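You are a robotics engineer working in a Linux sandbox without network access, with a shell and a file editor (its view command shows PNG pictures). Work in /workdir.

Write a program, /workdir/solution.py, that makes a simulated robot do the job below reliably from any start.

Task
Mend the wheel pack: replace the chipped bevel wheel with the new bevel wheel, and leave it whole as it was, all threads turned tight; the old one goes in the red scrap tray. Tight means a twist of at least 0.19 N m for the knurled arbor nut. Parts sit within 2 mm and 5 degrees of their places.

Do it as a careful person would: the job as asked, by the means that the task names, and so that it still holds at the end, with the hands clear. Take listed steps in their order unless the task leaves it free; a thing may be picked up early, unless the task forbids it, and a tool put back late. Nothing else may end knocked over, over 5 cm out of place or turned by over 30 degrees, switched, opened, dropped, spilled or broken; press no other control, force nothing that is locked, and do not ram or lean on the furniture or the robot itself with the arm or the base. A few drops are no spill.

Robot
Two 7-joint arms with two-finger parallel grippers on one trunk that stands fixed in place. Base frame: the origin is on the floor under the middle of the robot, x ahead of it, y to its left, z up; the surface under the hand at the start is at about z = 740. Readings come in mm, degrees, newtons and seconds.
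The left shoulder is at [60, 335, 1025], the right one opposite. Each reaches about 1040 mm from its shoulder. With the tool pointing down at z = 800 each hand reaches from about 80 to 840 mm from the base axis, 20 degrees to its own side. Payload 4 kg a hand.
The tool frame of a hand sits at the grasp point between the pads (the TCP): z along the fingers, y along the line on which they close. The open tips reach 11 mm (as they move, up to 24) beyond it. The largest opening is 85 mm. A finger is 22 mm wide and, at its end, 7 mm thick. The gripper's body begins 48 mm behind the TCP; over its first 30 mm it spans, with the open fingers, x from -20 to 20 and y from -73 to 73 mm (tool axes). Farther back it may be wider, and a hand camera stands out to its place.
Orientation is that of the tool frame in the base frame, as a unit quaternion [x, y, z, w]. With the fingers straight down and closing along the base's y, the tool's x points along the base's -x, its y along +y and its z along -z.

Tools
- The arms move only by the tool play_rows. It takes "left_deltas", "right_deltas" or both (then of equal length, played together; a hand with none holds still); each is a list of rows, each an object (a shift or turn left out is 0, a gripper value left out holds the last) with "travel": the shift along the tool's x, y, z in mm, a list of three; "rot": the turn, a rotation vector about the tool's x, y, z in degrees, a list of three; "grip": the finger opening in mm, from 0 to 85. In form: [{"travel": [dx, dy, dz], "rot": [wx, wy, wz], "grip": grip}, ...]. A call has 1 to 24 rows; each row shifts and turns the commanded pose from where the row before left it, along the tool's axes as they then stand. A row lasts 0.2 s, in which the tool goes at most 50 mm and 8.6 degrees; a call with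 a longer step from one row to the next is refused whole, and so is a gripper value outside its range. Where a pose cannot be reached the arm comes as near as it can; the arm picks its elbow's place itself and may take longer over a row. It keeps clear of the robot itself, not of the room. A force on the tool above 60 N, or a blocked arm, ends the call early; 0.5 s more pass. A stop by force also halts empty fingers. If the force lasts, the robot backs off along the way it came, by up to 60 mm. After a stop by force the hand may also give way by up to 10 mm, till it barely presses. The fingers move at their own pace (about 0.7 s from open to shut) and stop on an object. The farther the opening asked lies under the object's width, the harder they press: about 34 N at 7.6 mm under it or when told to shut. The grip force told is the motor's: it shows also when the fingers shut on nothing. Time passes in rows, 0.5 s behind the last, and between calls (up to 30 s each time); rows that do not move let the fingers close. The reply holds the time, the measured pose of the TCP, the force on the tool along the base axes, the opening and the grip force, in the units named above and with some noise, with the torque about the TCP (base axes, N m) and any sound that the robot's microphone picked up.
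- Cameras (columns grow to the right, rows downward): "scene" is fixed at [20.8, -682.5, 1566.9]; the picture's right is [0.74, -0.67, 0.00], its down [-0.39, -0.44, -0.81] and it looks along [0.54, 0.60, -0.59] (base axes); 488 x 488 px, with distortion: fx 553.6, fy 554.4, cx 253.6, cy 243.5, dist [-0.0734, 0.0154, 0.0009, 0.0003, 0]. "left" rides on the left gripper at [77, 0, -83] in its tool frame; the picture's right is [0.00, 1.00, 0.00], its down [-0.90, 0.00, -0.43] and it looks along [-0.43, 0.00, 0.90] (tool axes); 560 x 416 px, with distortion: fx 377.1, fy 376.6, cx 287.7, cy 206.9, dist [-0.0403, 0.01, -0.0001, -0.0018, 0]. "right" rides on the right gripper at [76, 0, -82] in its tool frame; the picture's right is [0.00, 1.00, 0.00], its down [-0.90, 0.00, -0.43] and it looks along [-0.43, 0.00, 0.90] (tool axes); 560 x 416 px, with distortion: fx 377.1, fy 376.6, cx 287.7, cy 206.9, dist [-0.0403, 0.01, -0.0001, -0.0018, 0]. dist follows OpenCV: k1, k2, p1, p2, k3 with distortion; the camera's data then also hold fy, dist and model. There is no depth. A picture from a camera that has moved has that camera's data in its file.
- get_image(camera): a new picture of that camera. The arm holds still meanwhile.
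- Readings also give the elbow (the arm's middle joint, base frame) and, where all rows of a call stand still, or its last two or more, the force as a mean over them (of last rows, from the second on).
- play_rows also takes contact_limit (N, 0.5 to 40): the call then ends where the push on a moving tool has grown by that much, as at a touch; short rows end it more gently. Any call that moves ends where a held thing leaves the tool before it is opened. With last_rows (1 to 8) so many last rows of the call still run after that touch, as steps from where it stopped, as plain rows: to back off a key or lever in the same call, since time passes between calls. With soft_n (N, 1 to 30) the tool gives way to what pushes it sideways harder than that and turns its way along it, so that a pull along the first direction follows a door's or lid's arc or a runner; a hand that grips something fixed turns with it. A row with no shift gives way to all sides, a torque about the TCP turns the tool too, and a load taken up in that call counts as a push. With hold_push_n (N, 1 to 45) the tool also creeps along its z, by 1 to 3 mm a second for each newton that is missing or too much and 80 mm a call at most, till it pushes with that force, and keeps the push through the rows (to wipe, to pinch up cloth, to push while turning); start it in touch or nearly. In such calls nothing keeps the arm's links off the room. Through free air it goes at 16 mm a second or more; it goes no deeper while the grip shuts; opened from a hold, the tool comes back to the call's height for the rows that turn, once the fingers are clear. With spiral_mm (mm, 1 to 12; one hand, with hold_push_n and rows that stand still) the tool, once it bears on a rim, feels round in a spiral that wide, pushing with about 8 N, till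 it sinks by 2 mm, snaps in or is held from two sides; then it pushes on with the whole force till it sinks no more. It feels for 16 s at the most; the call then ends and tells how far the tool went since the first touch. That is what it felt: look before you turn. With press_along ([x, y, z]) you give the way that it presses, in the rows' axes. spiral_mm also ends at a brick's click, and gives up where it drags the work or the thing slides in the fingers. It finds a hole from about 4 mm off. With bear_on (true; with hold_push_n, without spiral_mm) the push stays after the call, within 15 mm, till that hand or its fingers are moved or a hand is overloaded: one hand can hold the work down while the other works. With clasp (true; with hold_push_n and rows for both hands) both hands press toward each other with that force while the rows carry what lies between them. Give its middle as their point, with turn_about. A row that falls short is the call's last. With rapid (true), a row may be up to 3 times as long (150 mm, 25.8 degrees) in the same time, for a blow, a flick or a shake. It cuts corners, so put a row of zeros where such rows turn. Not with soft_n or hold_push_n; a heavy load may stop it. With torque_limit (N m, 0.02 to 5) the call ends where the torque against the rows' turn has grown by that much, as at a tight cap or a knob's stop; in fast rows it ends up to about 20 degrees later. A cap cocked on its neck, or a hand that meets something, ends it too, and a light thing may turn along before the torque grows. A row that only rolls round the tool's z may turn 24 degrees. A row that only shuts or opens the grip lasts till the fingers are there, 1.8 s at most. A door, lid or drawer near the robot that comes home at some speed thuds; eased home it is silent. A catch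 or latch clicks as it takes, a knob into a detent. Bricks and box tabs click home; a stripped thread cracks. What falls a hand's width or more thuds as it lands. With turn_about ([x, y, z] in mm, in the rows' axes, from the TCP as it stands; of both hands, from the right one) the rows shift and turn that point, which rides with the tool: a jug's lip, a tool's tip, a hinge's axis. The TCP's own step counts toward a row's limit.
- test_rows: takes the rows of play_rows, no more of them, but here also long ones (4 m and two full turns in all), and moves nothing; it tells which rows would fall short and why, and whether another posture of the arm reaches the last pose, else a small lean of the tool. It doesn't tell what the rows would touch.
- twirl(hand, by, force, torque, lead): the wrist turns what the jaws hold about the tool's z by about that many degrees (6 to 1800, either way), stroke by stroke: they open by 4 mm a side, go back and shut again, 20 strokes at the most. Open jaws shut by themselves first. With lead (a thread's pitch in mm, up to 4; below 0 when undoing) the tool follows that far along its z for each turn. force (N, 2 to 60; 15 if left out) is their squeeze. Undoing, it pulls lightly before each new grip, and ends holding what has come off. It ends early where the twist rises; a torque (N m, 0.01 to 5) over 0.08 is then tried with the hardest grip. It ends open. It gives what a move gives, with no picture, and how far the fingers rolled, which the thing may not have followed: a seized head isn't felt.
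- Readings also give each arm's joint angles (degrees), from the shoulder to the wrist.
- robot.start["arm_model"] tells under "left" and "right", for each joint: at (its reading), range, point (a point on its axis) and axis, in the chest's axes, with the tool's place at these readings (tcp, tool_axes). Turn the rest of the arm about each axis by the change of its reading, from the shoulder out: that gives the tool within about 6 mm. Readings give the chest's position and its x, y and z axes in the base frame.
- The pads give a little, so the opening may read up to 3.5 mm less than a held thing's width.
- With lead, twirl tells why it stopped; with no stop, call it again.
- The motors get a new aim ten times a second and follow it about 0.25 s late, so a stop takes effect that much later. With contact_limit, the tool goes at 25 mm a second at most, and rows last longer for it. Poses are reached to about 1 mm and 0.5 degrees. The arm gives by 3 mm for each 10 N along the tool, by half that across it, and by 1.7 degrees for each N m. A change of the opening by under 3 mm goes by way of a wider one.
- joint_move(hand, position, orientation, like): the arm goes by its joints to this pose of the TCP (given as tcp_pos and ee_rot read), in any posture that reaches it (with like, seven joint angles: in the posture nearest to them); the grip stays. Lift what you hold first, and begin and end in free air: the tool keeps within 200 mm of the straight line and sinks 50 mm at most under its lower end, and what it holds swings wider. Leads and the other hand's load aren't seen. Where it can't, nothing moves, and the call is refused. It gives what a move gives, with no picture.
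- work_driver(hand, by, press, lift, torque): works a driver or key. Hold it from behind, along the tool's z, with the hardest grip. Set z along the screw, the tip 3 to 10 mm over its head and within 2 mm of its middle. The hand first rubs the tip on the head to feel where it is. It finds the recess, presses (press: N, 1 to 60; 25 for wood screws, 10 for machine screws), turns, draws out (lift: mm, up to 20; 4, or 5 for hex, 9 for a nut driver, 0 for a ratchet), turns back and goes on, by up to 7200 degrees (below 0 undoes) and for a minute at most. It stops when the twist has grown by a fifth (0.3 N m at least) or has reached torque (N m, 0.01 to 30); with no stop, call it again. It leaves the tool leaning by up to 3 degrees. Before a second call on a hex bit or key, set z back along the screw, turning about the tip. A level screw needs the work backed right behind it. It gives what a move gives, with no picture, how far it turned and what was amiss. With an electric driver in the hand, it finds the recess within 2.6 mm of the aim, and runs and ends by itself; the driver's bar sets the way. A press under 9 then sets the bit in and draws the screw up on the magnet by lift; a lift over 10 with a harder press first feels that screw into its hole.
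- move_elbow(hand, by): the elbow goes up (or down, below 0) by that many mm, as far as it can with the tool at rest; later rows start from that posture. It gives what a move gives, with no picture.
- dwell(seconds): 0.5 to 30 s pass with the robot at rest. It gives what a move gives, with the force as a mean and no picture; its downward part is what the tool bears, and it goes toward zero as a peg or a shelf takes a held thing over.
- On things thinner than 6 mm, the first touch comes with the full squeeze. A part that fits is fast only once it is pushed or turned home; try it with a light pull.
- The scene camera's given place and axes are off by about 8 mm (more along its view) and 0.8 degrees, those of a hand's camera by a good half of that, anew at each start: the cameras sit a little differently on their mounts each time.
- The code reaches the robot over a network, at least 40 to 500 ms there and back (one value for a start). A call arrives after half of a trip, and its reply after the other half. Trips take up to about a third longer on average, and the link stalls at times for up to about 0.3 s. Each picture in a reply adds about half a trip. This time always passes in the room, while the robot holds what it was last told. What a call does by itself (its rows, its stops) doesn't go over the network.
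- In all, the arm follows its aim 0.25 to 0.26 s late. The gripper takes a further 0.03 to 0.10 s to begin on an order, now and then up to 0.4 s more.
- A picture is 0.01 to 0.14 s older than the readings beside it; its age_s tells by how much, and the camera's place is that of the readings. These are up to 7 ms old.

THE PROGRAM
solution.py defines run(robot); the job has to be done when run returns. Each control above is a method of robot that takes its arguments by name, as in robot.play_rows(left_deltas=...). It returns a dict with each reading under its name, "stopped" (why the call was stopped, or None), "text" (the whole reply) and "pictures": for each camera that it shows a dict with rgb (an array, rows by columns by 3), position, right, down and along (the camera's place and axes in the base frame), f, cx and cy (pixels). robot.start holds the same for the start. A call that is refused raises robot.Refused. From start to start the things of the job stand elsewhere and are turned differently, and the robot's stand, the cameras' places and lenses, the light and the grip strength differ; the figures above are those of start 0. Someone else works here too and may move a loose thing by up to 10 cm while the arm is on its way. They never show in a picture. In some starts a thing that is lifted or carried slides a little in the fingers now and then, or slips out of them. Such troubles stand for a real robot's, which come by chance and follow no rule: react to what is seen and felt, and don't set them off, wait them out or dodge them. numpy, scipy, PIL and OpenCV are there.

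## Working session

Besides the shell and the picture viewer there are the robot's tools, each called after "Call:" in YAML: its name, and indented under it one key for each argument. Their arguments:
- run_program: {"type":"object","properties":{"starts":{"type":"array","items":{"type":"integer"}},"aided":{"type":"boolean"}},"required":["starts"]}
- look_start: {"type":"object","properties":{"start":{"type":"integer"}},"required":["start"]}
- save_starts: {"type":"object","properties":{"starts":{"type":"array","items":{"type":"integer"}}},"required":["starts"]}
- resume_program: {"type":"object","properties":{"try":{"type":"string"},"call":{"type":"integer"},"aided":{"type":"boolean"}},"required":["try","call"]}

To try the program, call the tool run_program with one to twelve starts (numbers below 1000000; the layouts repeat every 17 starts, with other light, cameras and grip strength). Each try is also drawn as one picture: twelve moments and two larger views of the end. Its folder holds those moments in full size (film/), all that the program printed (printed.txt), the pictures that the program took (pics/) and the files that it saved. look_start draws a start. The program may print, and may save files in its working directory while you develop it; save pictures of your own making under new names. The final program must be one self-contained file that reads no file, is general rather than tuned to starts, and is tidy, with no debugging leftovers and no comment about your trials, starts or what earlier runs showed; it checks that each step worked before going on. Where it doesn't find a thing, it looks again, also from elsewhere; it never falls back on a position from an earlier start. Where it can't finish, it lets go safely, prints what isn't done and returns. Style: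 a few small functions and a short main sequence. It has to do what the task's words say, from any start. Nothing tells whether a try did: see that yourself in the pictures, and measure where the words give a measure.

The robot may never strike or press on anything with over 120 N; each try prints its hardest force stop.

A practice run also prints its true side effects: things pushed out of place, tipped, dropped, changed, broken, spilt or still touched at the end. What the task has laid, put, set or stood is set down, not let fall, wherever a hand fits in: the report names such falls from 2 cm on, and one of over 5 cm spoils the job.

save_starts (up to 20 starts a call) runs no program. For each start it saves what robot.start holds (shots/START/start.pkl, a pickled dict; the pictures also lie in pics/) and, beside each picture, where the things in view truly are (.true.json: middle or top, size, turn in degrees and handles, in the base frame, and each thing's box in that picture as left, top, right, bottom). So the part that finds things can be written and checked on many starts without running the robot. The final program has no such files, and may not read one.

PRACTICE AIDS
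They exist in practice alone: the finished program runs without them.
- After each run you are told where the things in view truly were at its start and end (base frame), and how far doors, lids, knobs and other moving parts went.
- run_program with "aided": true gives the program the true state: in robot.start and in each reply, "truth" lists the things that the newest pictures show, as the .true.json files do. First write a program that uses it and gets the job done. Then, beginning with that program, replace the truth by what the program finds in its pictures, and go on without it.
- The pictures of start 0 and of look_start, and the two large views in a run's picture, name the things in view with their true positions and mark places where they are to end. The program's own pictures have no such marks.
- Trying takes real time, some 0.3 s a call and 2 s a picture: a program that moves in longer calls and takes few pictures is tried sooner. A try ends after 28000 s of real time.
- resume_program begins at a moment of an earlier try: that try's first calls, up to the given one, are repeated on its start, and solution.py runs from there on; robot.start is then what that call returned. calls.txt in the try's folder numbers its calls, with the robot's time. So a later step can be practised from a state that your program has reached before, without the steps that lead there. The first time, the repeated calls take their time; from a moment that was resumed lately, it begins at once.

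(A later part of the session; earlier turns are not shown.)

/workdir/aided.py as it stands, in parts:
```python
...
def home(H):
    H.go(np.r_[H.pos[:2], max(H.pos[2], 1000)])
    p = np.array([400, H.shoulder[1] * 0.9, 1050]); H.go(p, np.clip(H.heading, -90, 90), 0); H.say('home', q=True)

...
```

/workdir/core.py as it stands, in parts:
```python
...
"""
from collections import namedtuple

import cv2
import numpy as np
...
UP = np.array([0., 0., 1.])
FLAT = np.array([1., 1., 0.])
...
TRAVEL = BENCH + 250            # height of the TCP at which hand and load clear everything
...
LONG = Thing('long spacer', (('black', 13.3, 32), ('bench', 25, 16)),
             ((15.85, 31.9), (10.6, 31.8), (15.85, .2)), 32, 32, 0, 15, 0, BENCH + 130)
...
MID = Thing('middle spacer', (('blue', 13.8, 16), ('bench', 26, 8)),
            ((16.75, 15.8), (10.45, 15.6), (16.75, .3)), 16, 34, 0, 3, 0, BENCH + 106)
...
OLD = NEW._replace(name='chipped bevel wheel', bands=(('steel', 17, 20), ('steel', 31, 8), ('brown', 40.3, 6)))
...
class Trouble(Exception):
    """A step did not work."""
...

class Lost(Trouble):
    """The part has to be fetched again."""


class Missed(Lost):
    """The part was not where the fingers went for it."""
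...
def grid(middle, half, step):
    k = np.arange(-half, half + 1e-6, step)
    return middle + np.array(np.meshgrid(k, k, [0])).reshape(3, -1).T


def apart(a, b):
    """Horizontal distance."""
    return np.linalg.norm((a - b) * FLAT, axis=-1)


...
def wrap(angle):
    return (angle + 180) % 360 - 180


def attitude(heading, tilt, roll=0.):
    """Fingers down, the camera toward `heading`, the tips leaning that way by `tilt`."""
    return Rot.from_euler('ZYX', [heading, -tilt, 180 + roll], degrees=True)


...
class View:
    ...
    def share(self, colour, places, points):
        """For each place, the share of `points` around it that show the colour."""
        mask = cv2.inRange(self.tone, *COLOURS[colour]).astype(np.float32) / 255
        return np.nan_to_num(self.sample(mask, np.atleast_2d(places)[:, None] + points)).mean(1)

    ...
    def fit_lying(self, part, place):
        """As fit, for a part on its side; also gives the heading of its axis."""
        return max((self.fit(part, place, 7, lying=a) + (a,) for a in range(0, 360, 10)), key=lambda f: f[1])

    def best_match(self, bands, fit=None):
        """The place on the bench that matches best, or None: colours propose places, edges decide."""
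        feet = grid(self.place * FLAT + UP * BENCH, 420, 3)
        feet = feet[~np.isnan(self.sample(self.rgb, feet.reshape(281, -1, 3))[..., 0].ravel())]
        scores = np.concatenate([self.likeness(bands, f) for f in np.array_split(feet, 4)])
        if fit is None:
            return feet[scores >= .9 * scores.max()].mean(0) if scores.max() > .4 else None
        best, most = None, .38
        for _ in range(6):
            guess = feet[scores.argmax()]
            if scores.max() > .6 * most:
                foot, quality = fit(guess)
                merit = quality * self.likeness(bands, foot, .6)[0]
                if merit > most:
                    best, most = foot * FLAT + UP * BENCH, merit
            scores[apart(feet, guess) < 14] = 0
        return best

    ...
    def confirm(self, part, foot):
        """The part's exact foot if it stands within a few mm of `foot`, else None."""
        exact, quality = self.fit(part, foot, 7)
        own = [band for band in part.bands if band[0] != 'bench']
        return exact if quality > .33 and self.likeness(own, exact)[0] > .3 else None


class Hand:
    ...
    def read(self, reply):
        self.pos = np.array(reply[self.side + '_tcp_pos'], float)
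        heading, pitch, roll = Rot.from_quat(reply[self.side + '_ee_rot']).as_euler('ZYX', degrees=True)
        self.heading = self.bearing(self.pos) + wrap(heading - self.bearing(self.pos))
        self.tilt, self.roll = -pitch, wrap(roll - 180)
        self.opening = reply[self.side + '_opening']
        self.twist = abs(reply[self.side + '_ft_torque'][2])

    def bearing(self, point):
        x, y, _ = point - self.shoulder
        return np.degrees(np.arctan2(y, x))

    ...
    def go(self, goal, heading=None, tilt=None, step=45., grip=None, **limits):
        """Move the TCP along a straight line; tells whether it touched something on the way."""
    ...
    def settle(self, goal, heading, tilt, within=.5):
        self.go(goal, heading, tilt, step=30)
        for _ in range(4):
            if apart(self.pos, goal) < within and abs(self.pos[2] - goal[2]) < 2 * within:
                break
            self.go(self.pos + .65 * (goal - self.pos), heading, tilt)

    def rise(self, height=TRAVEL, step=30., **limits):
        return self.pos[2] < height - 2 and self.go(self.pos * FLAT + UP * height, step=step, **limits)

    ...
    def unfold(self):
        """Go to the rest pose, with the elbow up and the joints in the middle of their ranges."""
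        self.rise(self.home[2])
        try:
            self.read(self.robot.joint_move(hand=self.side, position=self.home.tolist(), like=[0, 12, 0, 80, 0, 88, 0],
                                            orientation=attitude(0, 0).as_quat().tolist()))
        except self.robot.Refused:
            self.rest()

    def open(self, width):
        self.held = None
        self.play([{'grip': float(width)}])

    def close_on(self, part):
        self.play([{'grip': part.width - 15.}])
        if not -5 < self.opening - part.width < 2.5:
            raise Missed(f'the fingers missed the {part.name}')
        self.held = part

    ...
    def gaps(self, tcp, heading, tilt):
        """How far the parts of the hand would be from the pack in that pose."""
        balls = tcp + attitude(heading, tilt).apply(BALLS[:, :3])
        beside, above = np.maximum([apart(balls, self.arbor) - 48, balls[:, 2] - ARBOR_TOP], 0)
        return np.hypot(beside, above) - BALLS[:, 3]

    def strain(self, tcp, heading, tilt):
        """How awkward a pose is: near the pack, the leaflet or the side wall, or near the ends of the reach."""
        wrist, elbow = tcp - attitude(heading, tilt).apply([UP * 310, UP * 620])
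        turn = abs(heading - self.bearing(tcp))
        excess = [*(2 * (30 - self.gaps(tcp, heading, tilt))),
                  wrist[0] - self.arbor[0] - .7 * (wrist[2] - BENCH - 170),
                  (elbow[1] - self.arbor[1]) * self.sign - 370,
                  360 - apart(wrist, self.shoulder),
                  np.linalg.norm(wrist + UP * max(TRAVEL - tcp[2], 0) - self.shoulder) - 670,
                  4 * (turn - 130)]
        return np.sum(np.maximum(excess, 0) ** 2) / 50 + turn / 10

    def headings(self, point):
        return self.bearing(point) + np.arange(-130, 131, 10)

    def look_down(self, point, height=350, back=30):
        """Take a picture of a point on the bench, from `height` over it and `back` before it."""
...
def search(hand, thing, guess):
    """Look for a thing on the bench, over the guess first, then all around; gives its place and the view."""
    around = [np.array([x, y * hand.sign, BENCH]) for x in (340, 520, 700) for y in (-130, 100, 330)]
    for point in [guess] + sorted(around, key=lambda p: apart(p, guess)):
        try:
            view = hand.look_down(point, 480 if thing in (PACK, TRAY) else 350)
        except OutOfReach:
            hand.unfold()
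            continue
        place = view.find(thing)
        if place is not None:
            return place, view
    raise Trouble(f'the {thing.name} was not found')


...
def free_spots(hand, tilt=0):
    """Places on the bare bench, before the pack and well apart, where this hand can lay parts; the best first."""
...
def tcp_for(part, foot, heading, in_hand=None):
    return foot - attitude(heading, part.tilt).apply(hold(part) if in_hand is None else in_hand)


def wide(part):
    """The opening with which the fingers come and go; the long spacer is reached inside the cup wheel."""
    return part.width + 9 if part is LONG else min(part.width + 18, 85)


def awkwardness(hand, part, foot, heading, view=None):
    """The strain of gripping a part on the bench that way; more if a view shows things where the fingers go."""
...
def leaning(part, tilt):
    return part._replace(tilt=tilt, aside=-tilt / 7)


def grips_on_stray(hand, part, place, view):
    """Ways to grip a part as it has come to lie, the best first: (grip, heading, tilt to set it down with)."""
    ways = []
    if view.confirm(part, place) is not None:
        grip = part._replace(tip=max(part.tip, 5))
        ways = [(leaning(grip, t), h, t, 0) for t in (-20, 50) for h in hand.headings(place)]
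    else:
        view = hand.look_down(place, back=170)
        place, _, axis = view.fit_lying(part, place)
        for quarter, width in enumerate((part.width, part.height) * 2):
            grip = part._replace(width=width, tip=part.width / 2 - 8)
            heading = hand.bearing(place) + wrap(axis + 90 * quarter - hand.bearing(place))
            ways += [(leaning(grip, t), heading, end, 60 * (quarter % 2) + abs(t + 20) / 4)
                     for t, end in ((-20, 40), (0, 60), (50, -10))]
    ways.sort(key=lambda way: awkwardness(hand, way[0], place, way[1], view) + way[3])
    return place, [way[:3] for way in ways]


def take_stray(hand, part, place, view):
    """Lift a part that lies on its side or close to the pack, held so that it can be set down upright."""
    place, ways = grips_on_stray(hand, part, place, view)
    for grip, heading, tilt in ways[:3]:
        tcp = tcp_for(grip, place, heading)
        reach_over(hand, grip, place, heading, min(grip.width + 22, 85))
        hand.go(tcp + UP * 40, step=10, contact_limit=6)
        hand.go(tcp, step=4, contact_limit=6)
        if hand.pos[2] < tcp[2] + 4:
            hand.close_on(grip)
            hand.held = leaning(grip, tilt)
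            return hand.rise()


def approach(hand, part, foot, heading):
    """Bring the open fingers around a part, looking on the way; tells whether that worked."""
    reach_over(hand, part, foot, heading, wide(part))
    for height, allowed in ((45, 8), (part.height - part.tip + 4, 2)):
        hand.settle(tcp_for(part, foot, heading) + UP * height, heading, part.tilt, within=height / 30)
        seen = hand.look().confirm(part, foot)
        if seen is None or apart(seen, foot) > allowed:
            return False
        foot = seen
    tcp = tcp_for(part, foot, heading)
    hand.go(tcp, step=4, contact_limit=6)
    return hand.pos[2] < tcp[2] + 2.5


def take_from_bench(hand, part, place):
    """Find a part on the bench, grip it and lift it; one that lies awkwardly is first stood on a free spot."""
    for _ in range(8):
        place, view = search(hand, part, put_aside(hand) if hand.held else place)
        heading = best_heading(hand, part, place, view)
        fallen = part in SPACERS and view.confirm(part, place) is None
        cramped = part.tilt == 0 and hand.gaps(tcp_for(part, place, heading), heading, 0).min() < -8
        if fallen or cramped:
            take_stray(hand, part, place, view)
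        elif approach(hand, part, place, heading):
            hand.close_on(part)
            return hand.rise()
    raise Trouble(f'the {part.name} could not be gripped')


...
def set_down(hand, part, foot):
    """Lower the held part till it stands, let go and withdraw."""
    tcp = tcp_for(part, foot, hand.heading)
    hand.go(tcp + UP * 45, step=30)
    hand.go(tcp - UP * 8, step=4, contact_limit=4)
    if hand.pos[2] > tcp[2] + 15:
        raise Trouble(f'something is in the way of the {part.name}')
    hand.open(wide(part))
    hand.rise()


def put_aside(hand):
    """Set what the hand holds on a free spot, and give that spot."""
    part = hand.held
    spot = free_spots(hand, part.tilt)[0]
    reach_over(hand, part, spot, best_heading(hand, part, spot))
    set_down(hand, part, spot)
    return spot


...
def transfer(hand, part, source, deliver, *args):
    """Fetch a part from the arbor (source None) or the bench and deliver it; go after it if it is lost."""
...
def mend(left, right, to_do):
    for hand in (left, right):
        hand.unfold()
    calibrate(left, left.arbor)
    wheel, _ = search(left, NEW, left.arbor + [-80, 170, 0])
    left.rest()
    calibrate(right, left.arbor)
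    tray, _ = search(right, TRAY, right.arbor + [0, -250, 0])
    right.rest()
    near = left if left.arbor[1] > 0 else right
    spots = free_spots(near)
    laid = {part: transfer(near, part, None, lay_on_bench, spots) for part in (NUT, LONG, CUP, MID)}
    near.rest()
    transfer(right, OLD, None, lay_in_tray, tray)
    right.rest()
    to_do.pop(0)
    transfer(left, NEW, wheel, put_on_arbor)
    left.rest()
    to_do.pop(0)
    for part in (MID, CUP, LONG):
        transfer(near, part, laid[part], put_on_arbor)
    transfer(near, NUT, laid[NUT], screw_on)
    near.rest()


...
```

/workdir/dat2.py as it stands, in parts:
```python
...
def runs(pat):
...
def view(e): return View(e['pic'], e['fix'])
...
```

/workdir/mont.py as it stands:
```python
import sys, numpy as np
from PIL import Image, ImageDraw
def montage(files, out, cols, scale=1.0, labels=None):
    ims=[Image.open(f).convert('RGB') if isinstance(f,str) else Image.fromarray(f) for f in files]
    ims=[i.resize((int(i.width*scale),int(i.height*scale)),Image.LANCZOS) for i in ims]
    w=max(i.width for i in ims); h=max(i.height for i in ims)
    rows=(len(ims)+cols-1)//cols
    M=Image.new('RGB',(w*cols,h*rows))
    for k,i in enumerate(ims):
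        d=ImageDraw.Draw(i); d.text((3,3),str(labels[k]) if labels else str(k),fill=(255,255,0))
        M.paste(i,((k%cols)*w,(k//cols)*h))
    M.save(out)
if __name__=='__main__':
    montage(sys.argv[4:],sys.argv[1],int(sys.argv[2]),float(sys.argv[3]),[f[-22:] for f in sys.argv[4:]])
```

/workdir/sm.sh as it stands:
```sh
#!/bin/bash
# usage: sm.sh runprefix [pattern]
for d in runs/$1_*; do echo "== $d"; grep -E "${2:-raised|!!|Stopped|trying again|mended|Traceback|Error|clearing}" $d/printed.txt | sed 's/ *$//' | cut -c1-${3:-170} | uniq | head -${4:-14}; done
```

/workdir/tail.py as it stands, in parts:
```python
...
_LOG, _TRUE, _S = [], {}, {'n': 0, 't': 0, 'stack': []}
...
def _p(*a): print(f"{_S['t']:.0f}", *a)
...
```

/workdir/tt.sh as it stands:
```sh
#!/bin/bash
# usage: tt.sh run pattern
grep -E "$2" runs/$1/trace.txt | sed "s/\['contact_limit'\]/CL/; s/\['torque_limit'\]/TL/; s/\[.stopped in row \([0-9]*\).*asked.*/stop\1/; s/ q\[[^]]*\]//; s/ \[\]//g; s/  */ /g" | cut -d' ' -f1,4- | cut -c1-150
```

Call:
run_program:
  starts: [0,1,5,6,12,19,30,31]
  aided: true

```text
start 0: the program ran to its end; ended at 657 s after 384 calls; force stops 0; side effects: none; picture: runs/017_start0/film.png
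truly, at the start (base frame, mm): flute wheel middle [555.0, 28.0, 804.0], turned -90.0 degrees; bevel wheel middle [359.0, 107.0, 750.0], turned -114.0 degrees; middle spacer middle [555.0, 28.0, 854.0], turned -90.0 degrees; cup wheel middle [555.0, 28.0, 876.0], turned -90.0 degrees; long spacer middle [555.0, 28.0, 886.0], turned -90.0 degrees; knurled arbor nut middle [555.0, 28.0, 911.0], turned -90.0 degrees; chipped bevel wheel middle [555.0, 28.0, 836.0], turned -90.0 degrees; red scrap tray inside top [694.0, -284.0, 744.0], turned 72.0 degrees
truly, at the end (base frame, mm): flute wheel middle [555.0, 28.0, 804.0], turned -90.0 degrees; bevel wheel middle [555.0, 28.0, 836.0], turned 151.0 degrees; middle spacer middle [555.0, 28.0, 854.0], turned -93.0 degrees; cup wheel middle [555.0, 28.0, 876.0], turned -89.0 degrees; long spacer middle [555.0, 28.0, 886.0], turned -82.0 degrees; knurled arbor nut middle [555.0, 28.0, 911.0], turned -77.0 degrees; chipped bevel wheel middle [695.0, -280.0, 754.0], turned -149.0 degrees; red scrap tray inside top [694.0, -284.0, 744.0], turned 72.0 degrees; red scrap tray middle [694.0, -284.0, 754.0], turned -108.0 degrees

start 1: the program ran to its end; ended at 387 s after 178 calls; force stops 0; side effects: none; picture: runs/017_start1/film.png
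truly, at the start (base frame, mm): flute wheel middle [555.0, 78.0, 804.0], turned -90.0 degrees; bevel wheel middle [478.0, 210.0, 750.0], turned -74.0 degrees; middle spacer middle [555.0, 78.0, 854.0], turned -90.0 degrees; cup wheel middle [555.0, 78.0, 876.0], turned -90.0 degrees; long spacer middle [555.0, 78.0, 886.0], turned -90.0 degrees; knurled arbor nut middle [555.0, 78.0, 911.0], turned -90.0 degrees; chipped bevel wheel middle [555.0, 78.0, 836.0], turned -90.0 degrees; red scrap tray inside top [543.0, -259.0, 744.0], turned 76.0 degrees; red scrap tray middle [543.0, -259.0, 754.0], turned -104.0 degrees
truly, at the end (base frame, mm): flute wheel middle [555.0, 78.0, 804.0], turned -90.0 degrees; bevel wheel middle [478.0, 210.0, 750.0], turned -73.0 degrees; middle spacer middle [616.0, -174.0, 757.0], turned -6.0 degrees; cup wheel middle [295.0, 29.0, 754.0], turned -115.0 degrees; knurled arbor nut middle [394.0, 9.0, 748.0], turned -159.0 degrees; chipped bevel wheel middle [555.0, 78.0, 836.0], turned -90.0 degrees; red scrap tray inside top [543.0, -260.0, 744.0], turned 76.0 degrees; red scrap tray middle [543.0, -260.0, 754.0], turned -104.0 degrees

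start 5: the program ran to its end; ended at 341 s after 188 calls; force stops 0; side effects: none; picture: runs/017_start5/film.png
truly, at the start (base frame, mm): flute wheel middle [655.0, -122.0, 804.0], turned -90.0 degrees; bevel wheel middle [583.0, 208.0, 750.0], turned -73.0 degrees; middle spacer middle [655.0, -122.0, 854.0], turned -90.0 degrees; cup wheel middle [655.0, -122.0, 876.0], turned -90.0 degrees; long spacer middle [655.0, -122.0, 886.0], turned -90.0 degrees; knurled arbor nut middle [655.0, -122.0, 911.0], turned -90.0 degrees; chipped bevel wheel middle [655.0, -122.0, 836.0], turned -90.0 degrees; red scrap tray inside top [650.0, -354.0, 744.0], turned 65.0 degrees
truly, at the end (base frame, mm): flute wheel middle [655.0, -122.0, 804.0], turned -90.0 degrees; bevel wheel middle [583.0, 208.0, 750.0], turned -73.0 degrees; middle spacer middle [717.0, 0.0, 748.0], turned -53.0 degrees; cup wheel middle [415.0, -160.0, 754.0], turned -84.0 degrees; long spacer middle [515.0, -313.0, 756.0], turned -68.0 degrees; knurled arbor nut middle [505.0, -213.0, 748.0], turned -168.0 degrees; chipped bevel wheel middle [655.0, -122.0, 836.0], turned -90.0 degrees; red scrap tray inside top [650.0, -354.0, 744.0], turned 65.0 degrees; red scrap tray middle [650.0, -354.0, 754.0], turned -115.0 degrees

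start 6: the program ran to its end; ended at 328 s after 163 calls; force stops 0; side effects: none; picture: runs/017_start6/film.png
truly, at the start (base frame, mm): flute wheel middle [605.0, 28.0, 804.0], turned -90.0 degrees; bevel wheel middle [525.0, 175.0, 750.0], turned -136.0 degrees; middle spacer middle [605.0, 28.0, 854.0], turned -90.0 degrees; cup wheel middle [605.0, 28.0, 876.0], turned -90.0 degrees; long spacer middle [605.0, 28.0, 886.0], turned -90.0 degrees; knurled arbor nut middle [605.0, 28.0, 911.0], turned -90.0 degrees; chipped bevel wheel middle [605.0, 28.0, 836.0], turned -90.0 degrees; red scrap tray inside top [597.0, -242.0, 744.0], turned 75.0 degrees
truly, at the end (base frame, mm): flute wheel middle [605.0, 28.0, 804.0], turned -90.0 degrees; bevel wheel middle [525.0, 175.0, 750.0], turned -136.0 degrees; middle spacer middle [697.0, 49.0, 748.0], turned 72.0 degrees; cup wheel middle [345.0, 38.0, 754.0], turned -106.0 degrees; long spacer middle [496.0, -93.0, 756.0], turned -100.0 degrees; knurled arbor nut middle [434.0, -12.0, 748.0], turned -156.0 degrees; chipped bevel wheel middle [605.0, 28.0, 836.0], turned -90.0 degrees; red scrap tray inside top [597.0, -242.0, 744.0], turned 75.0 degrees; red scrap tray middle [597.0, -242.0, 754.0], turned -105.0 degrees

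start 12: the program ran to its end; ended at 706 s after 448 calls; force stops 0; side effects: wp chipped was dropped, not set down; chipped bevel wheel was let fall 18 cm into its place; picture: runs/017_start12/film.png
truly, at the start (base frame, mm): flute wheel middle [655.0, -22.0, 804.0], turned -90.0 degrees; bevel wheel middle [541.0, 70.0, 750.0], turned 171.0 degrees; middle spacer middle [655.0, -22.0, 854.0], turned -90.0 degrees; cup wheel middle [655.0, -22.0, 876.0], turned -90.0 degrees; long spacer middle [655.0, -22.0, 886.0], turned -90.0 degrees; knurled arbor nut middle [655.0, -22.0, 911.0], turned -90.0 degrees; chipped bevel wheel middle [655.0, -22.0, 836.0], turned -90.0 degrees; red scrap tray inside top [748.0, -277.0, 744.0], turned 76.0 degrees
truly, at the end (base frame, mm): flute wheel middle [655.0, -22.0, 804.0], turned -90.0 degrees; short spacer middle [655.0, -22.0, 820.0], turned -90.0 degrees; bevel wheel middle [655.0, -22.0, 836.0], turned 155.0 degrees; middle spacer middle [655.0, -22.0, 854.0], turned -163.0 degrees; cup wheel middle [655.0, -22.0, 876.0], turned -95.0 degrees; long spacer middle [655.0, -22.0, 886.0], turned -54.0 degrees; knurled arbor nut middle [655.0, -22.0, 911.0], turned 54.0 degrees; chipped bevel wheel middle [750.0, -275.0, 754.0], turned -151.0 degrees; red scrap tray inside top [749.0, -278.0, 744.0], turned 76.0 degrees

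start 19: the program ran to its end; ended at 491 s after 234 calls; force stops 0; side effects: wp chipped was dropped, not set down; chipped bevel wheel was let fall 18 cm into its place; picture: runs/017_start19/film.png
truly, at the start (base frame, mm): flute wheel middle [555.0, 78.0, 804.0], turned -90.0 degrees; bevel wheel middle [632.0, 208.0, 750.0], turned -174.0 degrees; middle spacer middle [555.0, 78.0, 854.0], turned -90.0 degrees; cup wheel middle [555.0, 78.0, 876.0], turned -90.0 degrees; long spacer middle [555.0, 78.0, 886.0], turned -90.0 degrees; knurled arbor nut middle [555.0, 78.0, 911.0], turned -90.0 degrees; chipped bevel wheel middle [555.0, 78.0, 836.0], turned -90.0 degrees; red scrap tray inside top [485.0, -112.0, 744.0], turned 99.0 degrees; red scrap tray middle [485.0, -112.0, 754.0], turned -81.0 degrees
truly, at the end (base frame, mm): flute wheel middle [555.0, 78.0, 804.0], turned -90.0 degrees; bevel wheel middle [632.0, 208.0, 750.0], turned -174.0 degrees; middle spacer middle [436.0, 398.0, 748.0], turned -57.0 degrees; cup wheel middle [324.0, -41.0, 754.0], turned -115.0 degrees; long spacer middle [485.0, 238.0, 756.0], turned 3.0 degrees; knurled arbor nut middle [405.0, 168.0, 748.0], turned -102.0 degrees; chipped bevel wheel middle [509.0, -52.0, 778.0], turned -122.0 degrees; red scrap tray inside top [485.0, -112.0, 744.0], turned 99.0 degrees; red scrap tray middle [485.0, -112.0, 754.0], turned -81.0 degrees

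start 30: the program ran to its end; ended at 489 s after 265 calls; force stops 0; side effects: wp chipped was dropped, not set down; chipped bevel wheel was let fall 20 cm into its place; picture: runs/017_start30/film.png
truly, at the start (base frame, mm): flute wheel middle [555.0, 28.0, 804.0], turned -90.0 degrees; bevel wheel middle [511.0, 180.0, 750.0], turned -106.0 degrees; middle spacer middle [555.0, 28.0, 854.0], turned -90.0 degrees; cup wheel middle [555.0, 28.0, 876.0], turned -90.0 degrees; long spacer middle [555.0, 28.0, 886.0], turned -90.0 degrees; knurled arbor nut middle [555.0, 28.0, 911.0], turned -90.0 degrees; chipped bevel wheel middle [555.0, 28.0, 836.0], turned -90.0 degrees; red scrap tray inside top [477.0, -182.0, 744.0], turned 103.0 degrees; red scrap tray middle [477.0, -182.0, 754.0], turned -77.0 degrees
truly, at the end (base frame, mm): flute wheel middle [555.0, 28.0, 804.0], turned -90.0 degrees; short spacer middle [555.0, 28.0, 820.0], turned -90.0 degrees; bevel wheel middle [511.0, 180.0, 750.0], turned -106.0 degrees; middle spacer middle [447.0, 359.0, 748.0], turned 22.0 degrees; cup wheel middle [295.0, -62.0, 754.0], turned -74.0 degrees; long spacer middle [335.0, 36.0, 756.0], turned -11.0 degrees; knurled arbor nut middle [404.0, 120.0, 748.0], turned 177.0 degrees; chipped bevel wheel middle [497.0, -145.0, 754.0], turned 62.0 degrees; red scrap tray inside top [481.0, -175.0, 744.0], turned 104.0 degrees; red scrap tray middle [481.0, -175.0, 754.0], turned -76.0 degrees

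start 31: the program ran to its end; ended at 239 s after 125 calls; force stops 0; side effects: none; picture: runs/017_start31/film.png
truly, at the start (base frame, mm): flute wheel middle [605.0, 28.0, 804.0], turned -90.0 degrees; bevel wheel middle [580.0, 265.0, 750.0], turned 162.0 degrees; middle spacer middle [605.0, 28.0, 854.0], turned -90.0 degrees; cup wheel middle [605.0, 28.0, 876.0], turned -90.0 degrees; long spacer middle [605.0, 28.0, 886.0], turned -90.0 degrees; knurled arbor nut middle [605.0, 28.0, 911.0], turned -90.0 degrees; chipped bevel wheel middle [605.0, 28.0, 836.0], turned -90.0 degrees; red scrap tray inside top [612.0, -272.0, 744.0], turned 65.0 degrees
truly, at the end (base frame, mm): flute wheel middle [605.0, 28.0, 804.0], turned -90.0 degrees; middle spacer middle [605.0, 28.0, 854.0], turned -90.0 degrees; cup wheel middle [605.0, 28.0, 876.0], turned -90.0 degrees; long spacer middle [654.0, -157.0, 756.0], turned -110.0 degrees; knurled arbor nut middle [455.0, 118.0, 748.0], turned -105.0 degrees; chipped bevel wheel middle [605.0, 28.0, 836.0], turned -90.0 degrees; red scrap tray inside top [612.0, -272.0, 744.0], turned 65.0 degrees; red scrap tray middle [612.0, -272.0, 754.0], turned -115.0 degrees
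```

```bash
cd /workdir; ./sm.sh 017 "raised|!!|Stopped|mended|Traceback|Error|clearing|DROP|ways" 230 22
```

```text
== runs/017_start0
218 DROP long spacer [401.8  -7.4 866.8] tilt 53 from arbor 157
222 raised in lay_on_bench:long Lost('the long spacer slipped out of the fingers')
296 DROP middle spacer [495.8 184.7 960.2] tilt 22 from arbor 167
298 !! ['lay_on_bench:middle'] ['heard: thud']
299 raised in lay_on_bench:middle Lost('the middle spacer slipped out of the fingers')
349 DROP chipped bevel wheel [ 622.2 -138.   989.8] tilt 0 from arbor 179
351 !! ['lay_in_tray:chipped'] ['heard: thud']
353 raised in lay_in_tray:chipped Lost('the chipped bevel wheel slipped out of the fingers')
The wheel pack is mended.
== runs/017_start1
244 !! ['lay_on_bench:long'] ['left hand out of reach, approached as far as the arm can: row 2 (row 2: joint 4 at its end (1 is at the shoulder); short by 18.0 m']
244 raised in lay_on_bench:long OutOfReach('the left hand does not reach [417. 111. 844.]')
310 DROP middle spacer [494.8 235.2 955.4] tilt 45 from arbor 168
312 !! ['lay_on_bench:middle'] ['heard: thud']
314 raised in lay_on_bench:middle Lost('the middle spacer slipped out of the fingers')
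359 ways [ 616.4 -174.2  740. ] [(16, 50, 0, -10), (34, -20, 90, 40), (16, -20, -180, 40)] {'centre': [616.0, -174.0, 757.0], 'yaw': -6.0, 'tilt': 90}
379 !! ['take_stray:middle'] ['left hand out of reach, approached as far as the arm can: row 5 (row 5: joint 4 at its end (1 is at the shoulder); short by 2.0 mm']
379 raised in take_stray:middle OutOfReach('the left hand does not reach [ 616. -169.  990.]')
380 !! [] ['left hand out of reach, approached as far as the arm can: row 1 (row 1: joint 4 at its end (1 is at the shoulder); short by 17.0 m']
Stopped: the left hand does not reach [ 606. -173. 1090.]. Not done: chipped wheel into the tray, new wheel onto the arbor, pack whole and nut tight.
== runs/017_start12
238 DROP long spacer [526.7 -76.3 862.4] tilt 55 from arbor 140
243 raised in lay_on_bench:long Lost('the long spacer slipped out of the fingers')
310 DROP middle spacer [ 558.9 -107.7  984.1] tilt 48 from arbor 129
312 !! ['lay_on_bench:middle'] ['heard: thud']
313 raised in lay_on_bench:middle Lost('the middle spacer slipped out of the fingers')
358 DROP chipped bevel wheel [ 726.7 -239.3  992.2] tilt 0 from arbor 229
360 !! ['lay_in_tray:chipped'] ['heard: thud']
361 raised in lay_in_tray:chipped Lost('the chipped bevel wheel slipped out of the fingers')
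377 !! ['take_from_bench:chipped'] ['stopped in row 8 (right hand): the held thing left the tool; the commanded pose is now the measured one']
377 raised in take_from_bench:chipped Lost('the chipped bevel wheel slipped out of the fingers')
462 !! ['thread_on:middle'] ['heard: thud', 'stopped in row 8 (right hand): the held thing left the tool; the commanded pose is now the measured one']
462 raised in thread_on:middle Lost('the middle spacer slipped out of the fingers')
470 raised in take_from_arbor:middle Missed('the fingers missed the middle spacer')
The wheel pack is mended.
== runs/017_start19
256 !! ['lay_on_bench:long'] ['heard: thud']
256 raised in lay_on_bench:long Lost('the long spacer slipped out of the fingers')
348 DROP middle spacer [538.9 182.8 990.4] tilt 38 from arbor 106
351 !! ['lay_on_bench:middle'] ['heard: thud']
353 raised in lay_on_bench:middle Lost('the middle spacer slipped out of the fingers')
430 DROP chipped bevel wheel [507.5 -41.7 990.9] tilt 0 from arbor 129
432 !! ['lay_in_tray:chipped'] ['heard: thud']
434 raised in lay_in_tray:chipped Lost('the chipped bevel wheel slipped out of the fingers')
484 raised in search:chipped Trouble('the chipped bevel wheel was not found')
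Stopped: the chipped bevel wheel was not found. Not done: chipped wheel into the tray, new wheel onto the arbor, pack whole and nut tight.
== runs/017_start30
237 DROP long spacer [452.1 -18.4 885.5] tilt 50 from arbor 113
239 !! ['lay_on_bench:long'] ['heard: thud']
241 raised in lay_on_bench:long Lost('the long spacer slipped out of the fingers')
294 raised in lay_on_bench:cup Lost('the cup wheel slipped out of the fingers')
354 DROP middle spacer [469.2 180.6 902. ] tilt 42 from arbor 175
357 !! ['lay_on_bench:middle'] ['heard: thud']
359 raised in lay_on_bench:middle Lost('the middle spacer slipped out of the fingers')
416 DROP chipped bevel wheel [ 493.4 -126.6  988. ] tilt 0 from arbor 167
418 !! ['lay_in_tray:chipped'] ['heard: thud']
420 raised in lay_in_tray:chipped Lost('the chipped bevel wheel slipped out of the fingers')
482 raised in search:chipped Trouble('the chipped bevel wheel was not found')
Stopped: the chipped bevel wheel was not found. Not done: chipped wheel into the tray, new wheel onto the arbor, pack whole and nut tight.
== runs/017_start31
209 DROP long spacer [453.1  -9.3 926.7] tilt 53 from arbor 157
214 raised in lay_on_bench:long Lost('the long spacer slipped out of the fingers')
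233 !! ['take_from_bench:long'] ['left hand out of reach, approached as far as the arm can: row 5 (row 5: joint 4 at its end (1 is at the shoulder); short by 20.0 m']
233 raised in take_from_bench:long OutOfReach('the left hand does not reach [ 654. -158.  990.]')
234 !! [] ['left hand out of reach, approached as far as the arm can: row 1 (row 1: joint 4 at its end (1 is at the shoulder); short by 14.0 m']
Stopped: the left hand does not reach [ 606. -137. 1090.]. Not done: chipped wheel into the tray, new wheel onto the arbor, pack whole and nut tight.
== runs/017_start5
216 DROP long spacer [ 567.7 -102.   991.1] tilt 55 from arbor 90
218 !! ['lay_on_bench:long'] ['heard: thud']
220 raised in lay_on_bench:long Lost('the long spacer slipped out of the fingers')
223 ways [ 563.  -107.7  740. ] [(32, 50, -6, 50), (32, 50, -16, 50), (32, 50, -26, 50)] {'centre': [563.0, -108.0, 756.0], 'yaw': -75.0, 'tilt': 0}
320 DROP middle spacer [532.6 -81.3 972.8] tilt 39 from arbor 129
323 !! ['lay_on_bench:middle'] ['heard: thud']
324 raised in lay_on_bench:middle Lost('the middle spacer slipped out of the fingers')
336 !! ['take_from_bench:middle'] ['right hand out of reach, approached as far as the arm can: row 5 (row 5: joint 4 at its end (1 is at the shoulder); short by 29.0 ']
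336 raised in take_from_bench:middle OutOfReach('the right hand does not reach [717.  -0. 990.]')
337 !! [] ['right hand out of reach, approached as far as the arm can: row 1 (row 1: joint 4 at its end (1 is at the shoulder); short by 18.0 ']
Stopped: the right hand does not reach [ 700.  -25. 1090.]. Not done: chipped wheel into the tray, new wheel onto the arbor, pack whole and nut tight.
== runs/017_start6
213 !! ['lay_on_bench:long'] ['left hand out of reach, approached as far as the arm can: row 6 (row 6: joint 4 at its end (1 is at the shoulder); short by 21.0 m']
213 raised in lay_on_bench:long OutOfReach('the left hand does not reach [436.  88. 851.]')
268 DROP middle spacer [589.  166.8 897.8] tilt 30 from arbor 140
270 !! ['lay_on_bench:middle'] ['heard: thud']
272 raised in lay_on_bench:middle Lost('the middle spacer slipped out of the fingers')
274 ways [697.8  49.2 740. ] [(34, -20, 76, -20), (34, -20, 66, -20), (34, -20, 86, -20)] {'centre': [697.0, 49.0, 748.0], 'yaw': 72.0, 'tilt': 180}
322 !! ['search:middle'] ['left hand out of reach, approached as far as the arm can: row 3 (row 3: joint 4 at its end (1 is at the shoulder); short by 0.0 mm']
323 !! ['search:middle'] ['left hand out of reach, approached as far as the arm can: row 1 (row 1: joint 4 at its end (1 is at the shoulder); short by 17.0 m']
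323 raised in search:middle OutOfReach('the left hand does not reach [ 688.   59. 1090.]')
324 !! [] ['left hand out of reach, approached as far as the arm can: row 1 (row 1: joint 4 at its end (1 is at the shoulder); short by 13.0 m']
Stopped: the left hand does not reach [ 686.   59. 1090.]. Not done: chipped wheel into the tray, new wheel onto the arbor, pack whole and nut tight.
```

```bash
cd /workdir && grep -H "left the tool\|thud" runs/017_start{12,19,30}/trace.txt | sed 's/trace.txt//; s/ F\[.*\(row [0-9]*\).*/ \1/; s/ F\[.*//' | cut -c1-160; ./tt.sh 017_start12 "take_from_bench:chipped " ; ./tt.sh 017_start1 take_stray; cat > t9.py <<'E'
from dat2 import *
from mont import montage
ims = []; labs = []
for pat, key, name, n in (('017_start30', 'search:chipped', 'chipped bevel wheel', 1), ('017_start19', 'search:chipped', 'chipped bevel wheel', 1), ('017_start1', 'grips_on_stray', 'middle spacer', 1), ('017_start6', 'search:middle', 'middle spacer', 3)):
  for d, L in runs(pat):
    k = 0
    for e in L:
        o = e['true'].get(name)
        if key in e['tag'] and k < n:
            v = view(e); print(d, e['t'], o); k += 1
            ims.append((255 * (v.picture['rgb'] / 255.) ** .7).astype(np.uint8)); labs.append(d[5:] + ' ' + str(e['t']))
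montage(ims, 'view/m1.png', 3, .85, labs)
E
python t9.py; grep -E "^(27|28|29|30|31|32)[0-9] " runs/017_start6/printed.txt | cut -c1-170 | grep -v "  fit" | head -20
```

```text
runs/017_start12/:174 311.9 lay_on_bench:middle r [ 559.2 -108.   984.1]
runs/017_start12/:204 360.2 lay_in_tray:chipped r [ 726.9 -239.3  992.5]
runs/017_start12/:221 376.9 take_from_bench:chipped r [ 731.5 -257.8  945.9] row 8
runs/017_start12/:291 462.1 put_on_arbor:middle/thread_on:middle r [644.6 -12.7 987.8] row 8
runs/017_start19/:112 256.4 lay_on_bench:long l [439.3  51.5 916.8]
runs/017_start19/:157 350.8 lay_on_bench:middle l [539.1 182.9 990.5]
runs/017_start19/:200 432.5 lay_in_tray:chipped r [507.6 -41.6 991.3]
runs/017_start30/:117 239.4 lay_on_bench:long l [452.2 -18.6 885.6]
runs/017_start30/:182 356.6 lay_on_bench:middle l [468.8 180.4 902.4]
runs/017_start30/:215 418.1 lay_in_tray:chipped r [ 493.5 -126.5  988.2]
209 r [ 680.1 -281.8 990.8] F[ 0.8 0. -0.3] Tz -0.02 o85.1
210 r [ 730.4 -256.1 989.1] F[0.1 0.2 0.1] Tz -0.02 o64.5
211 r [ 731.4 -256.8 821. ] F[0.1 1.2 0.1] Tz 0.01 o64.5
213 r [ 730.4 -258.2 786.8] F[ 0.4 -0.1 -0.9] Tz 0.0 o64.5
214 r [ 728.8 -256.8 786. ] F[0.1 0.1 0.6] Tz 0.02 o64.5
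215 r [ 730. -256.3 784.9] F[ 0.4 -0.5 0.6] Tz -0.02 o64.5
216 r [ 729.1 -257. 786.5] F[-1.2 1.3 -0.5] Tz -0.02 o64.5
217 r [ 730.2 -256.7 786.5] F[-0.1 0.3 -0.8] Tz -0.02 o64.5
219 r [ 730.7 -256.4 772.9] F[ 0.7 0. -0.7] Tz 0.04 o64.5 CL
220 r [ 731.8 -256.4 776.1] F[-1.3 -0.3 3.1] Tz 0.06 o45.5
221 r [ 731.5 -257.8 945.9] F[-0.8 0.1 2.9] Tz 0.0 o31.2 ['stopped in row 8 (right hand): the held thing left the tool; the commanded pose is now the 
226 r [ 667.1 -264.2 990.5] F[ 0.1 0.1 -0.3] Tz 0.03 o85.0
227 r [ 729.3 -257.6 989.5] F[0.3 0.6 0.8] Tz 0.02 o64.4
228 r [ 729.2 -255.5 821.1] F[-0.7 -0.7 0.2] Tz -0.01 o64.4
229 r [ 728.8 -256.7 818. ] F[0.7 0.5 0.7] Tz 0.0 o64.4
231 r [ 727.9 -256.6 785.7] F[-1.2 0. -0.2] Tz -0.03 o64.4
232 r [ 727.8 -256.7 785.6] F[-0.5 -0.7 0.1] Tz -0.02 o64.4
233 r [ 727. -257.7 786.9] F[0.1 0.6 0.1] Tz -0.02 o64.4
234 r [ 727.6 -256.8 786.7] F[ 0.2 -0.3 0.8] Tz -0.01 o64.4
236 r [ 727.9 -256.4 773.2] F[0.1 0.3 0.1] Tz 0.01 o64.4 CL
237 r [ 729.2 -255.9 776.3] F[-0.3 0.2 3.6] Tz 0.01 o45.4
238 r [ 728.4 -256.6 985.4] F[-0.1 0.4 -1.7] Tz 0.0 o45.4
167 l [474.6 -83.5 991.1] F[-0.6 0.1 0.3] Tz -0.02 o84.6
168 l [464.9 -37.2 981.4] F[ 0.2 0. -0.2] Tz 0.0 o84.6
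170 l [465.5 -35.2 990.1] F[-0.2 0.1 0.3] Tz -0.01 o84.6
171 l [ 601.9 -175.1 989. ] F[-0.3 0. 0. ] Tz 0.03 o38.4
172 l [ 602.8 -173.7 811.1] F[0.5 0.7 0.4] Tz -0.01 o38.4 CL
173 l [ 602.6 -175.2 789.8] F[0.1 0. 1.8] Tz -0.03 o38.4 CL stop9
174 l [ 603.1 -175.1 988.5] F[ 0.1 -0.2 -0.4] Tz -0.01 o38.4
175 l [ 605.7 -172.8 988.9] F[-0.2 -0.6 -0.1] Tz -0.02 o56.6 ['left hand out of reach, approached as far as the arm can: row 5 (row 5: joint 4 at its 
runs/017_start30 422.3 {'name': 'chipped bevel wheel', 'centre': [507.0, -146.0, 759.0], 'size': [88.0, 86.0, 20.0], 'yaw': 68.0, 'tilt': 167, 'foot_top_z': [735.0, 783.0]}
runs/017_start19 437.2 {'name': 'chipped bevel wheel', 'centre': [509.0, -52.0, 778.0], 'size': [88.0, 86.0, 20.0], 'yaw': -122.0, 'tilt': 0, 'foot_top_z': [768.0, 788.0]}
runs/017_start1 359.2 {'name': 'middle spacer', 'centre': [616.0, -174.0, 757.0], 'size': [34.0, 34.0, 16.0], 'yaw': -6.0, 'tilt': 90, 'foot_top_z': [736.0, 778.0]}
runs/017_start6 274.1 {'name': 'middle spacer', 'centre': [697.0, 49.0, 748.0], 'size': [34.0, 34.0, 16.0], 'yaw': 72.0, 'tilt': 180, 'foot_top_z': [740.0, 756.0]}
270 !! ['lay_on_bench:middle'] ['heard: thud']
272 raised in lay_on_bench:middle Lost('the middle spacer slipped out of the fingers')
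274   find 144 middle spacer [697.8  49.2 740. ] (array([0.8, 0.2, 0. ]), 180)
274 ways [697.8  49.2 740. ] [(34, -20, 76, -20), (34, -20, 66, -20), (34, -20, 86, -20)] {'centre': [697.0, 49.0, 748.0], 'yaw': 72.0, 'tilt': 180}
322 !! ['search:middle'] ['left hand out of reach, approached as far as the arm can: row 3 (row 3: joint 4 at its end (1 is at the shoulder); short by 0.0 mm']
323 !! ['search:middle'] ['left hand out of reach, approached as far as the arm can: row 1 (row 1: joint 4 at its end (1 is at the shoulder); short by 17.0 m']
323 raised in search:middle OutOfReach('the left hand does not reach [ 688.   59. 1090.]')
324 !! [] ['left hand out of reach, approached as far as the arm can: row 1 (row 1: joint 4 at its end (1 is at the shoulder); short by 13.0 m']
```

View /workdir/view/m1.png

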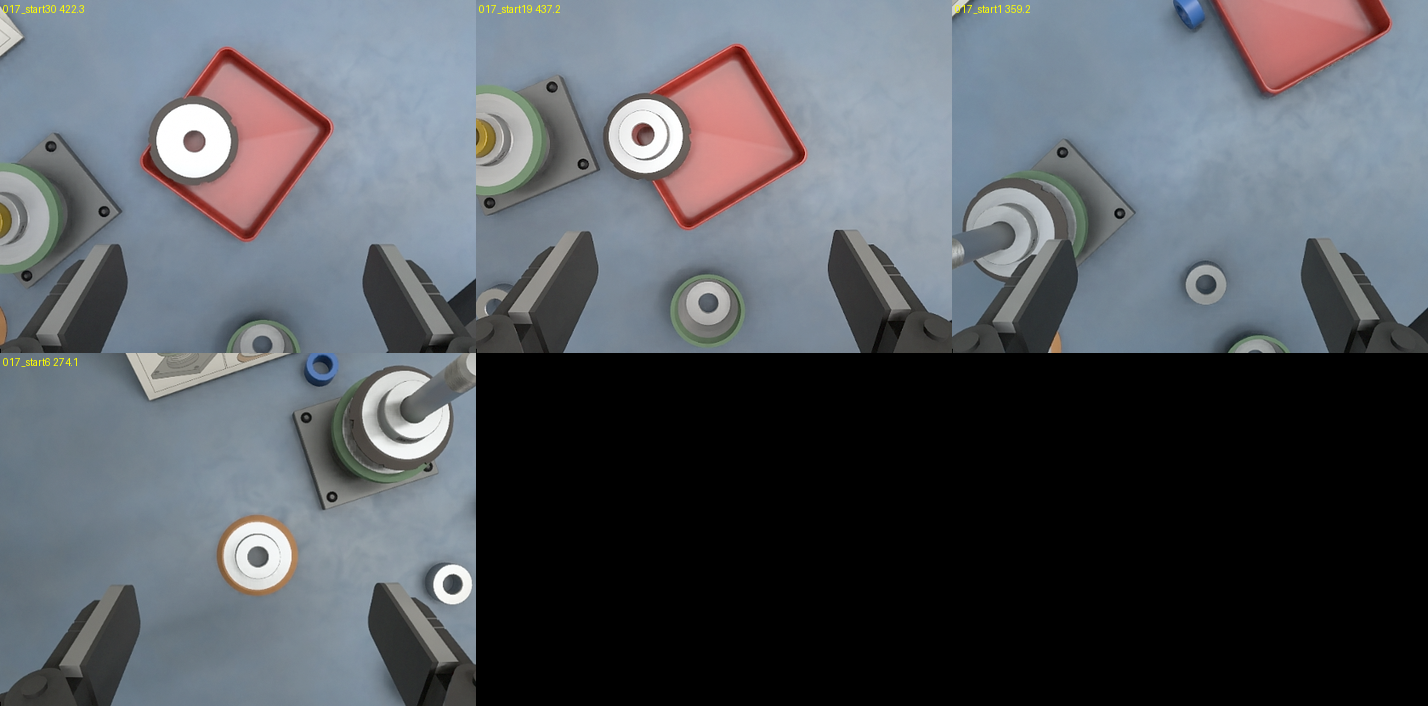

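```bash
cd /workdir && python - <<'E'
s = open('core.py').read()
def rep(a, b, n=1):
    global s
    assert s.count(a) == n, (s.count(a), a)
    s = s.replace(a, b)
def between(a, b, new):
    global s
    i, j = s.index(a), s.index(b); assert i < j
    s = s[:i] + new + s[j:]
rep("from collections import namedtuple\n", "from collections import namedtuple\nfrom contextlib import suppress\n")
rep('''class Lost(Trouble):''', '''class NotFound(Trouble):
    """A thing does not show anywhere on the bench."""


class Lost(Trouble):''')
rep("raise Trouble(f'the {thing.name} was not found')", "raise NotFound(f'the {thing.name} was not found')")
rep('''        self.rise(self.home[2])
        try:
''', '''        with suppress(OutOfReach):
            self.rise()
        if self.pos[2] < self.home[2] - 20:
            with suppress(OutOfReach):
                self.go((self.pos + self.home) / 2 * FLAT + self.home * UP)
        try:
''')
rep('''        cramped = part.tilt == 0 and hand.gaps(tcp_for(part, place, heading), heading, 0).min() < -8
        if fallen or cramped:
''', '''        cramped = part.tilt == 0 and not hand.fits(tcp_for(part, place, heading), heading, 0)
        if fallen or cramped:
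''')
rep('''    def strain(self, tcp, heading, tilt):''', '''    def stretch(self, tcp, heading, tilt):
        """From the shoulder to the wrist, once the tool has risen from that pose to the height for travel."""
        return np.linalg.norm(tcp * FLAT + UP * TRAVEL - attitude(heading, tilt).apply(UP * 310) - self.shoulder)

    def fits(self, tcp, heading, tilt):
        return self.gaps(tcp, heading, tilt).min() > -10 and self.stretch(tcp, heading, tilt) < 728

    def strain(self, tcp, heading, tilt):''')
rep("np.linalg.norm(wrist + UP * max(TRAVEL - tcp[2], 0) - self.shoulder) - 670,", "self.stretch(tcp, heading, tilt) - 670,")
between("def grips_on_stray(", "def approach(", '''def grips_on_stray(hand, part, place, view):
    """The part's exact place, and ways to grip it there, the best first: (grip, heading, tilt to set it down)."""
    if view.confirm(part, place) is not None:
        grip = part._replace(tip=max(part.tip, 5))
        ways = [(leaning(grip, tilt), heading, tilt, 0) for tilt in (-20, 50) for heading in hand.headings(place)[::2]]
    else:
        view = hand.look_down(place, back=170)
        place, _, axis = view.fit_lying(part, place)
        ways = []
        for quarter, width in enumerate((part.width, part.height) * 2):
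            grip = part._replace(width=width, tip=part.width / 2 - 8)
            heading = hand.bearing(place) + wrap(axis + 90 * quarter - hand.bearing(place))
            ways += [(leaning(grip, tilt), heading, end, 60 * (quarter % 2) + abs(tilt + 20) / 4)
                     for tilt, end in ((-20, 40), (0, 60), (50, -10))]
    ways.sort(key=lambda way: awkwardness(hand, way[0], place, way[1], view) + way[3])
    return place, [(g, h, end) for g, h, end, _ in ways if hand.fits(tcp_for(g, place, h), h, g.tilt)]


def take_stray(hand, part, place, view):
    """Lift a part that lies on its side, far off or close to the pack, so that it can be set down upright."""
    place, ways = grips_on_stray(hand, part, place, view)
    for grip, heading, tilt in ways[:4]:
        tcp = tcp_for(grip, place, heading)
        reach_over(hand, grip, place, heading, min(grip.width + 20, 85))
        if not hand.go(tcp + UP * 40, step=10, contact_limit=5):
            hand.settle(tcp + UP * 35, heading, grip.tilt, within=1.2)
            hand.go(tcp, step=4, contact_limit=5)
        if hand.pos[2] < tcp[2] + 4:
            hand.close_on(grip)
            hand.held = leaning(grip, tilt)
            return hand.rise()
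    raise Missed(f'the fingers do not get at the {part.name}')


''')
rep('''            hand.open(wide(part))
            hand.rise()
    raise Trouble(f'the {part.name} keeps getting lost')
''', '''            hand.open(wide(part))
    raise Trouble(f'the {part.name} keeps getting lost')


def scrap(hand, tray):
    """Take the chipped wheel to the tray; if it falls in on the way and can't be gripped there, it stays."""
    try:
        transfer(hand, OLD, None, lay_in_tray, tray)
    except NotFound:
        if hand.look_down(tray).share('red', tray, grid(UP * 4, 45, 9))[0] > .7:
            raise
''')
rep("    transfer(right, OLD, None, lay_in_tray, tray)\n", "    scrap(right, tray)\n")
rep("    for _ in range(6):\n        try:\n            if hand.held is not part", "    for _ in range(8):\n        try:\n            if hand.held is not part")
open('core.py', 'w').write(s)
E
cat > drop.py <<'E'


# ---- practice only: lay chosen parts on their sides on purpose to rehearse the recovery ----
_ro = reach_over
_seen = {}
def reach_over(hand, part, foot, heading, grip=None):
    if hand.held and hand.held is part:
        _seen[part.name] = _seen.get(part.name, 0) + 1
        if (part, _seen[part.name]) in DROPS:
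            rng = np.random.default_rng(int(abs(hand.arbor[0] * 1000)) + _S['n'])
            tilt, high = DROPS[part, _seen[part.name]]
            g = leaning(part, tilt)
            spot = free_spots(hand, 30)[rng.integers(3)] + np.r_[rng.uniform(-25, 25, 2), 0]
            hs = sorted(hand.headings(spot), key=lambda h: awkwardness(hand, g, spot, h))
            h = hs[rng.integers(6)]
            _ro(hand, g, spot, h)
            hand.go(tcp_for(g, spot, h) + UP * 70); hand.go(tcp_for(g, spot, h) + UP * high, step=4, contact_limit=4)
            _p('DROP', part.name, hand.pos, 'heading', round(h), 'from arbor', round(apart(hand.pos, hand.arbor)))
            hand.read(hand.robot.play_rows(**{hand.side + '_deltas': [{'grip': part.width + 18.}, {}, {}, {}]}))
            hand.held = None; hand.rise(); raise Lost('rehearsal')
    return _ro(hand, part, foot, heading, grip)
DROPS = {(LONG, 1): (62, 0), (MID, 1): (72, 25), (LONG, 3): (62, 0)}
E
cat core.py tail.py drop.py > solution.py && python -c "import solution"
```

```text
(no output)
```

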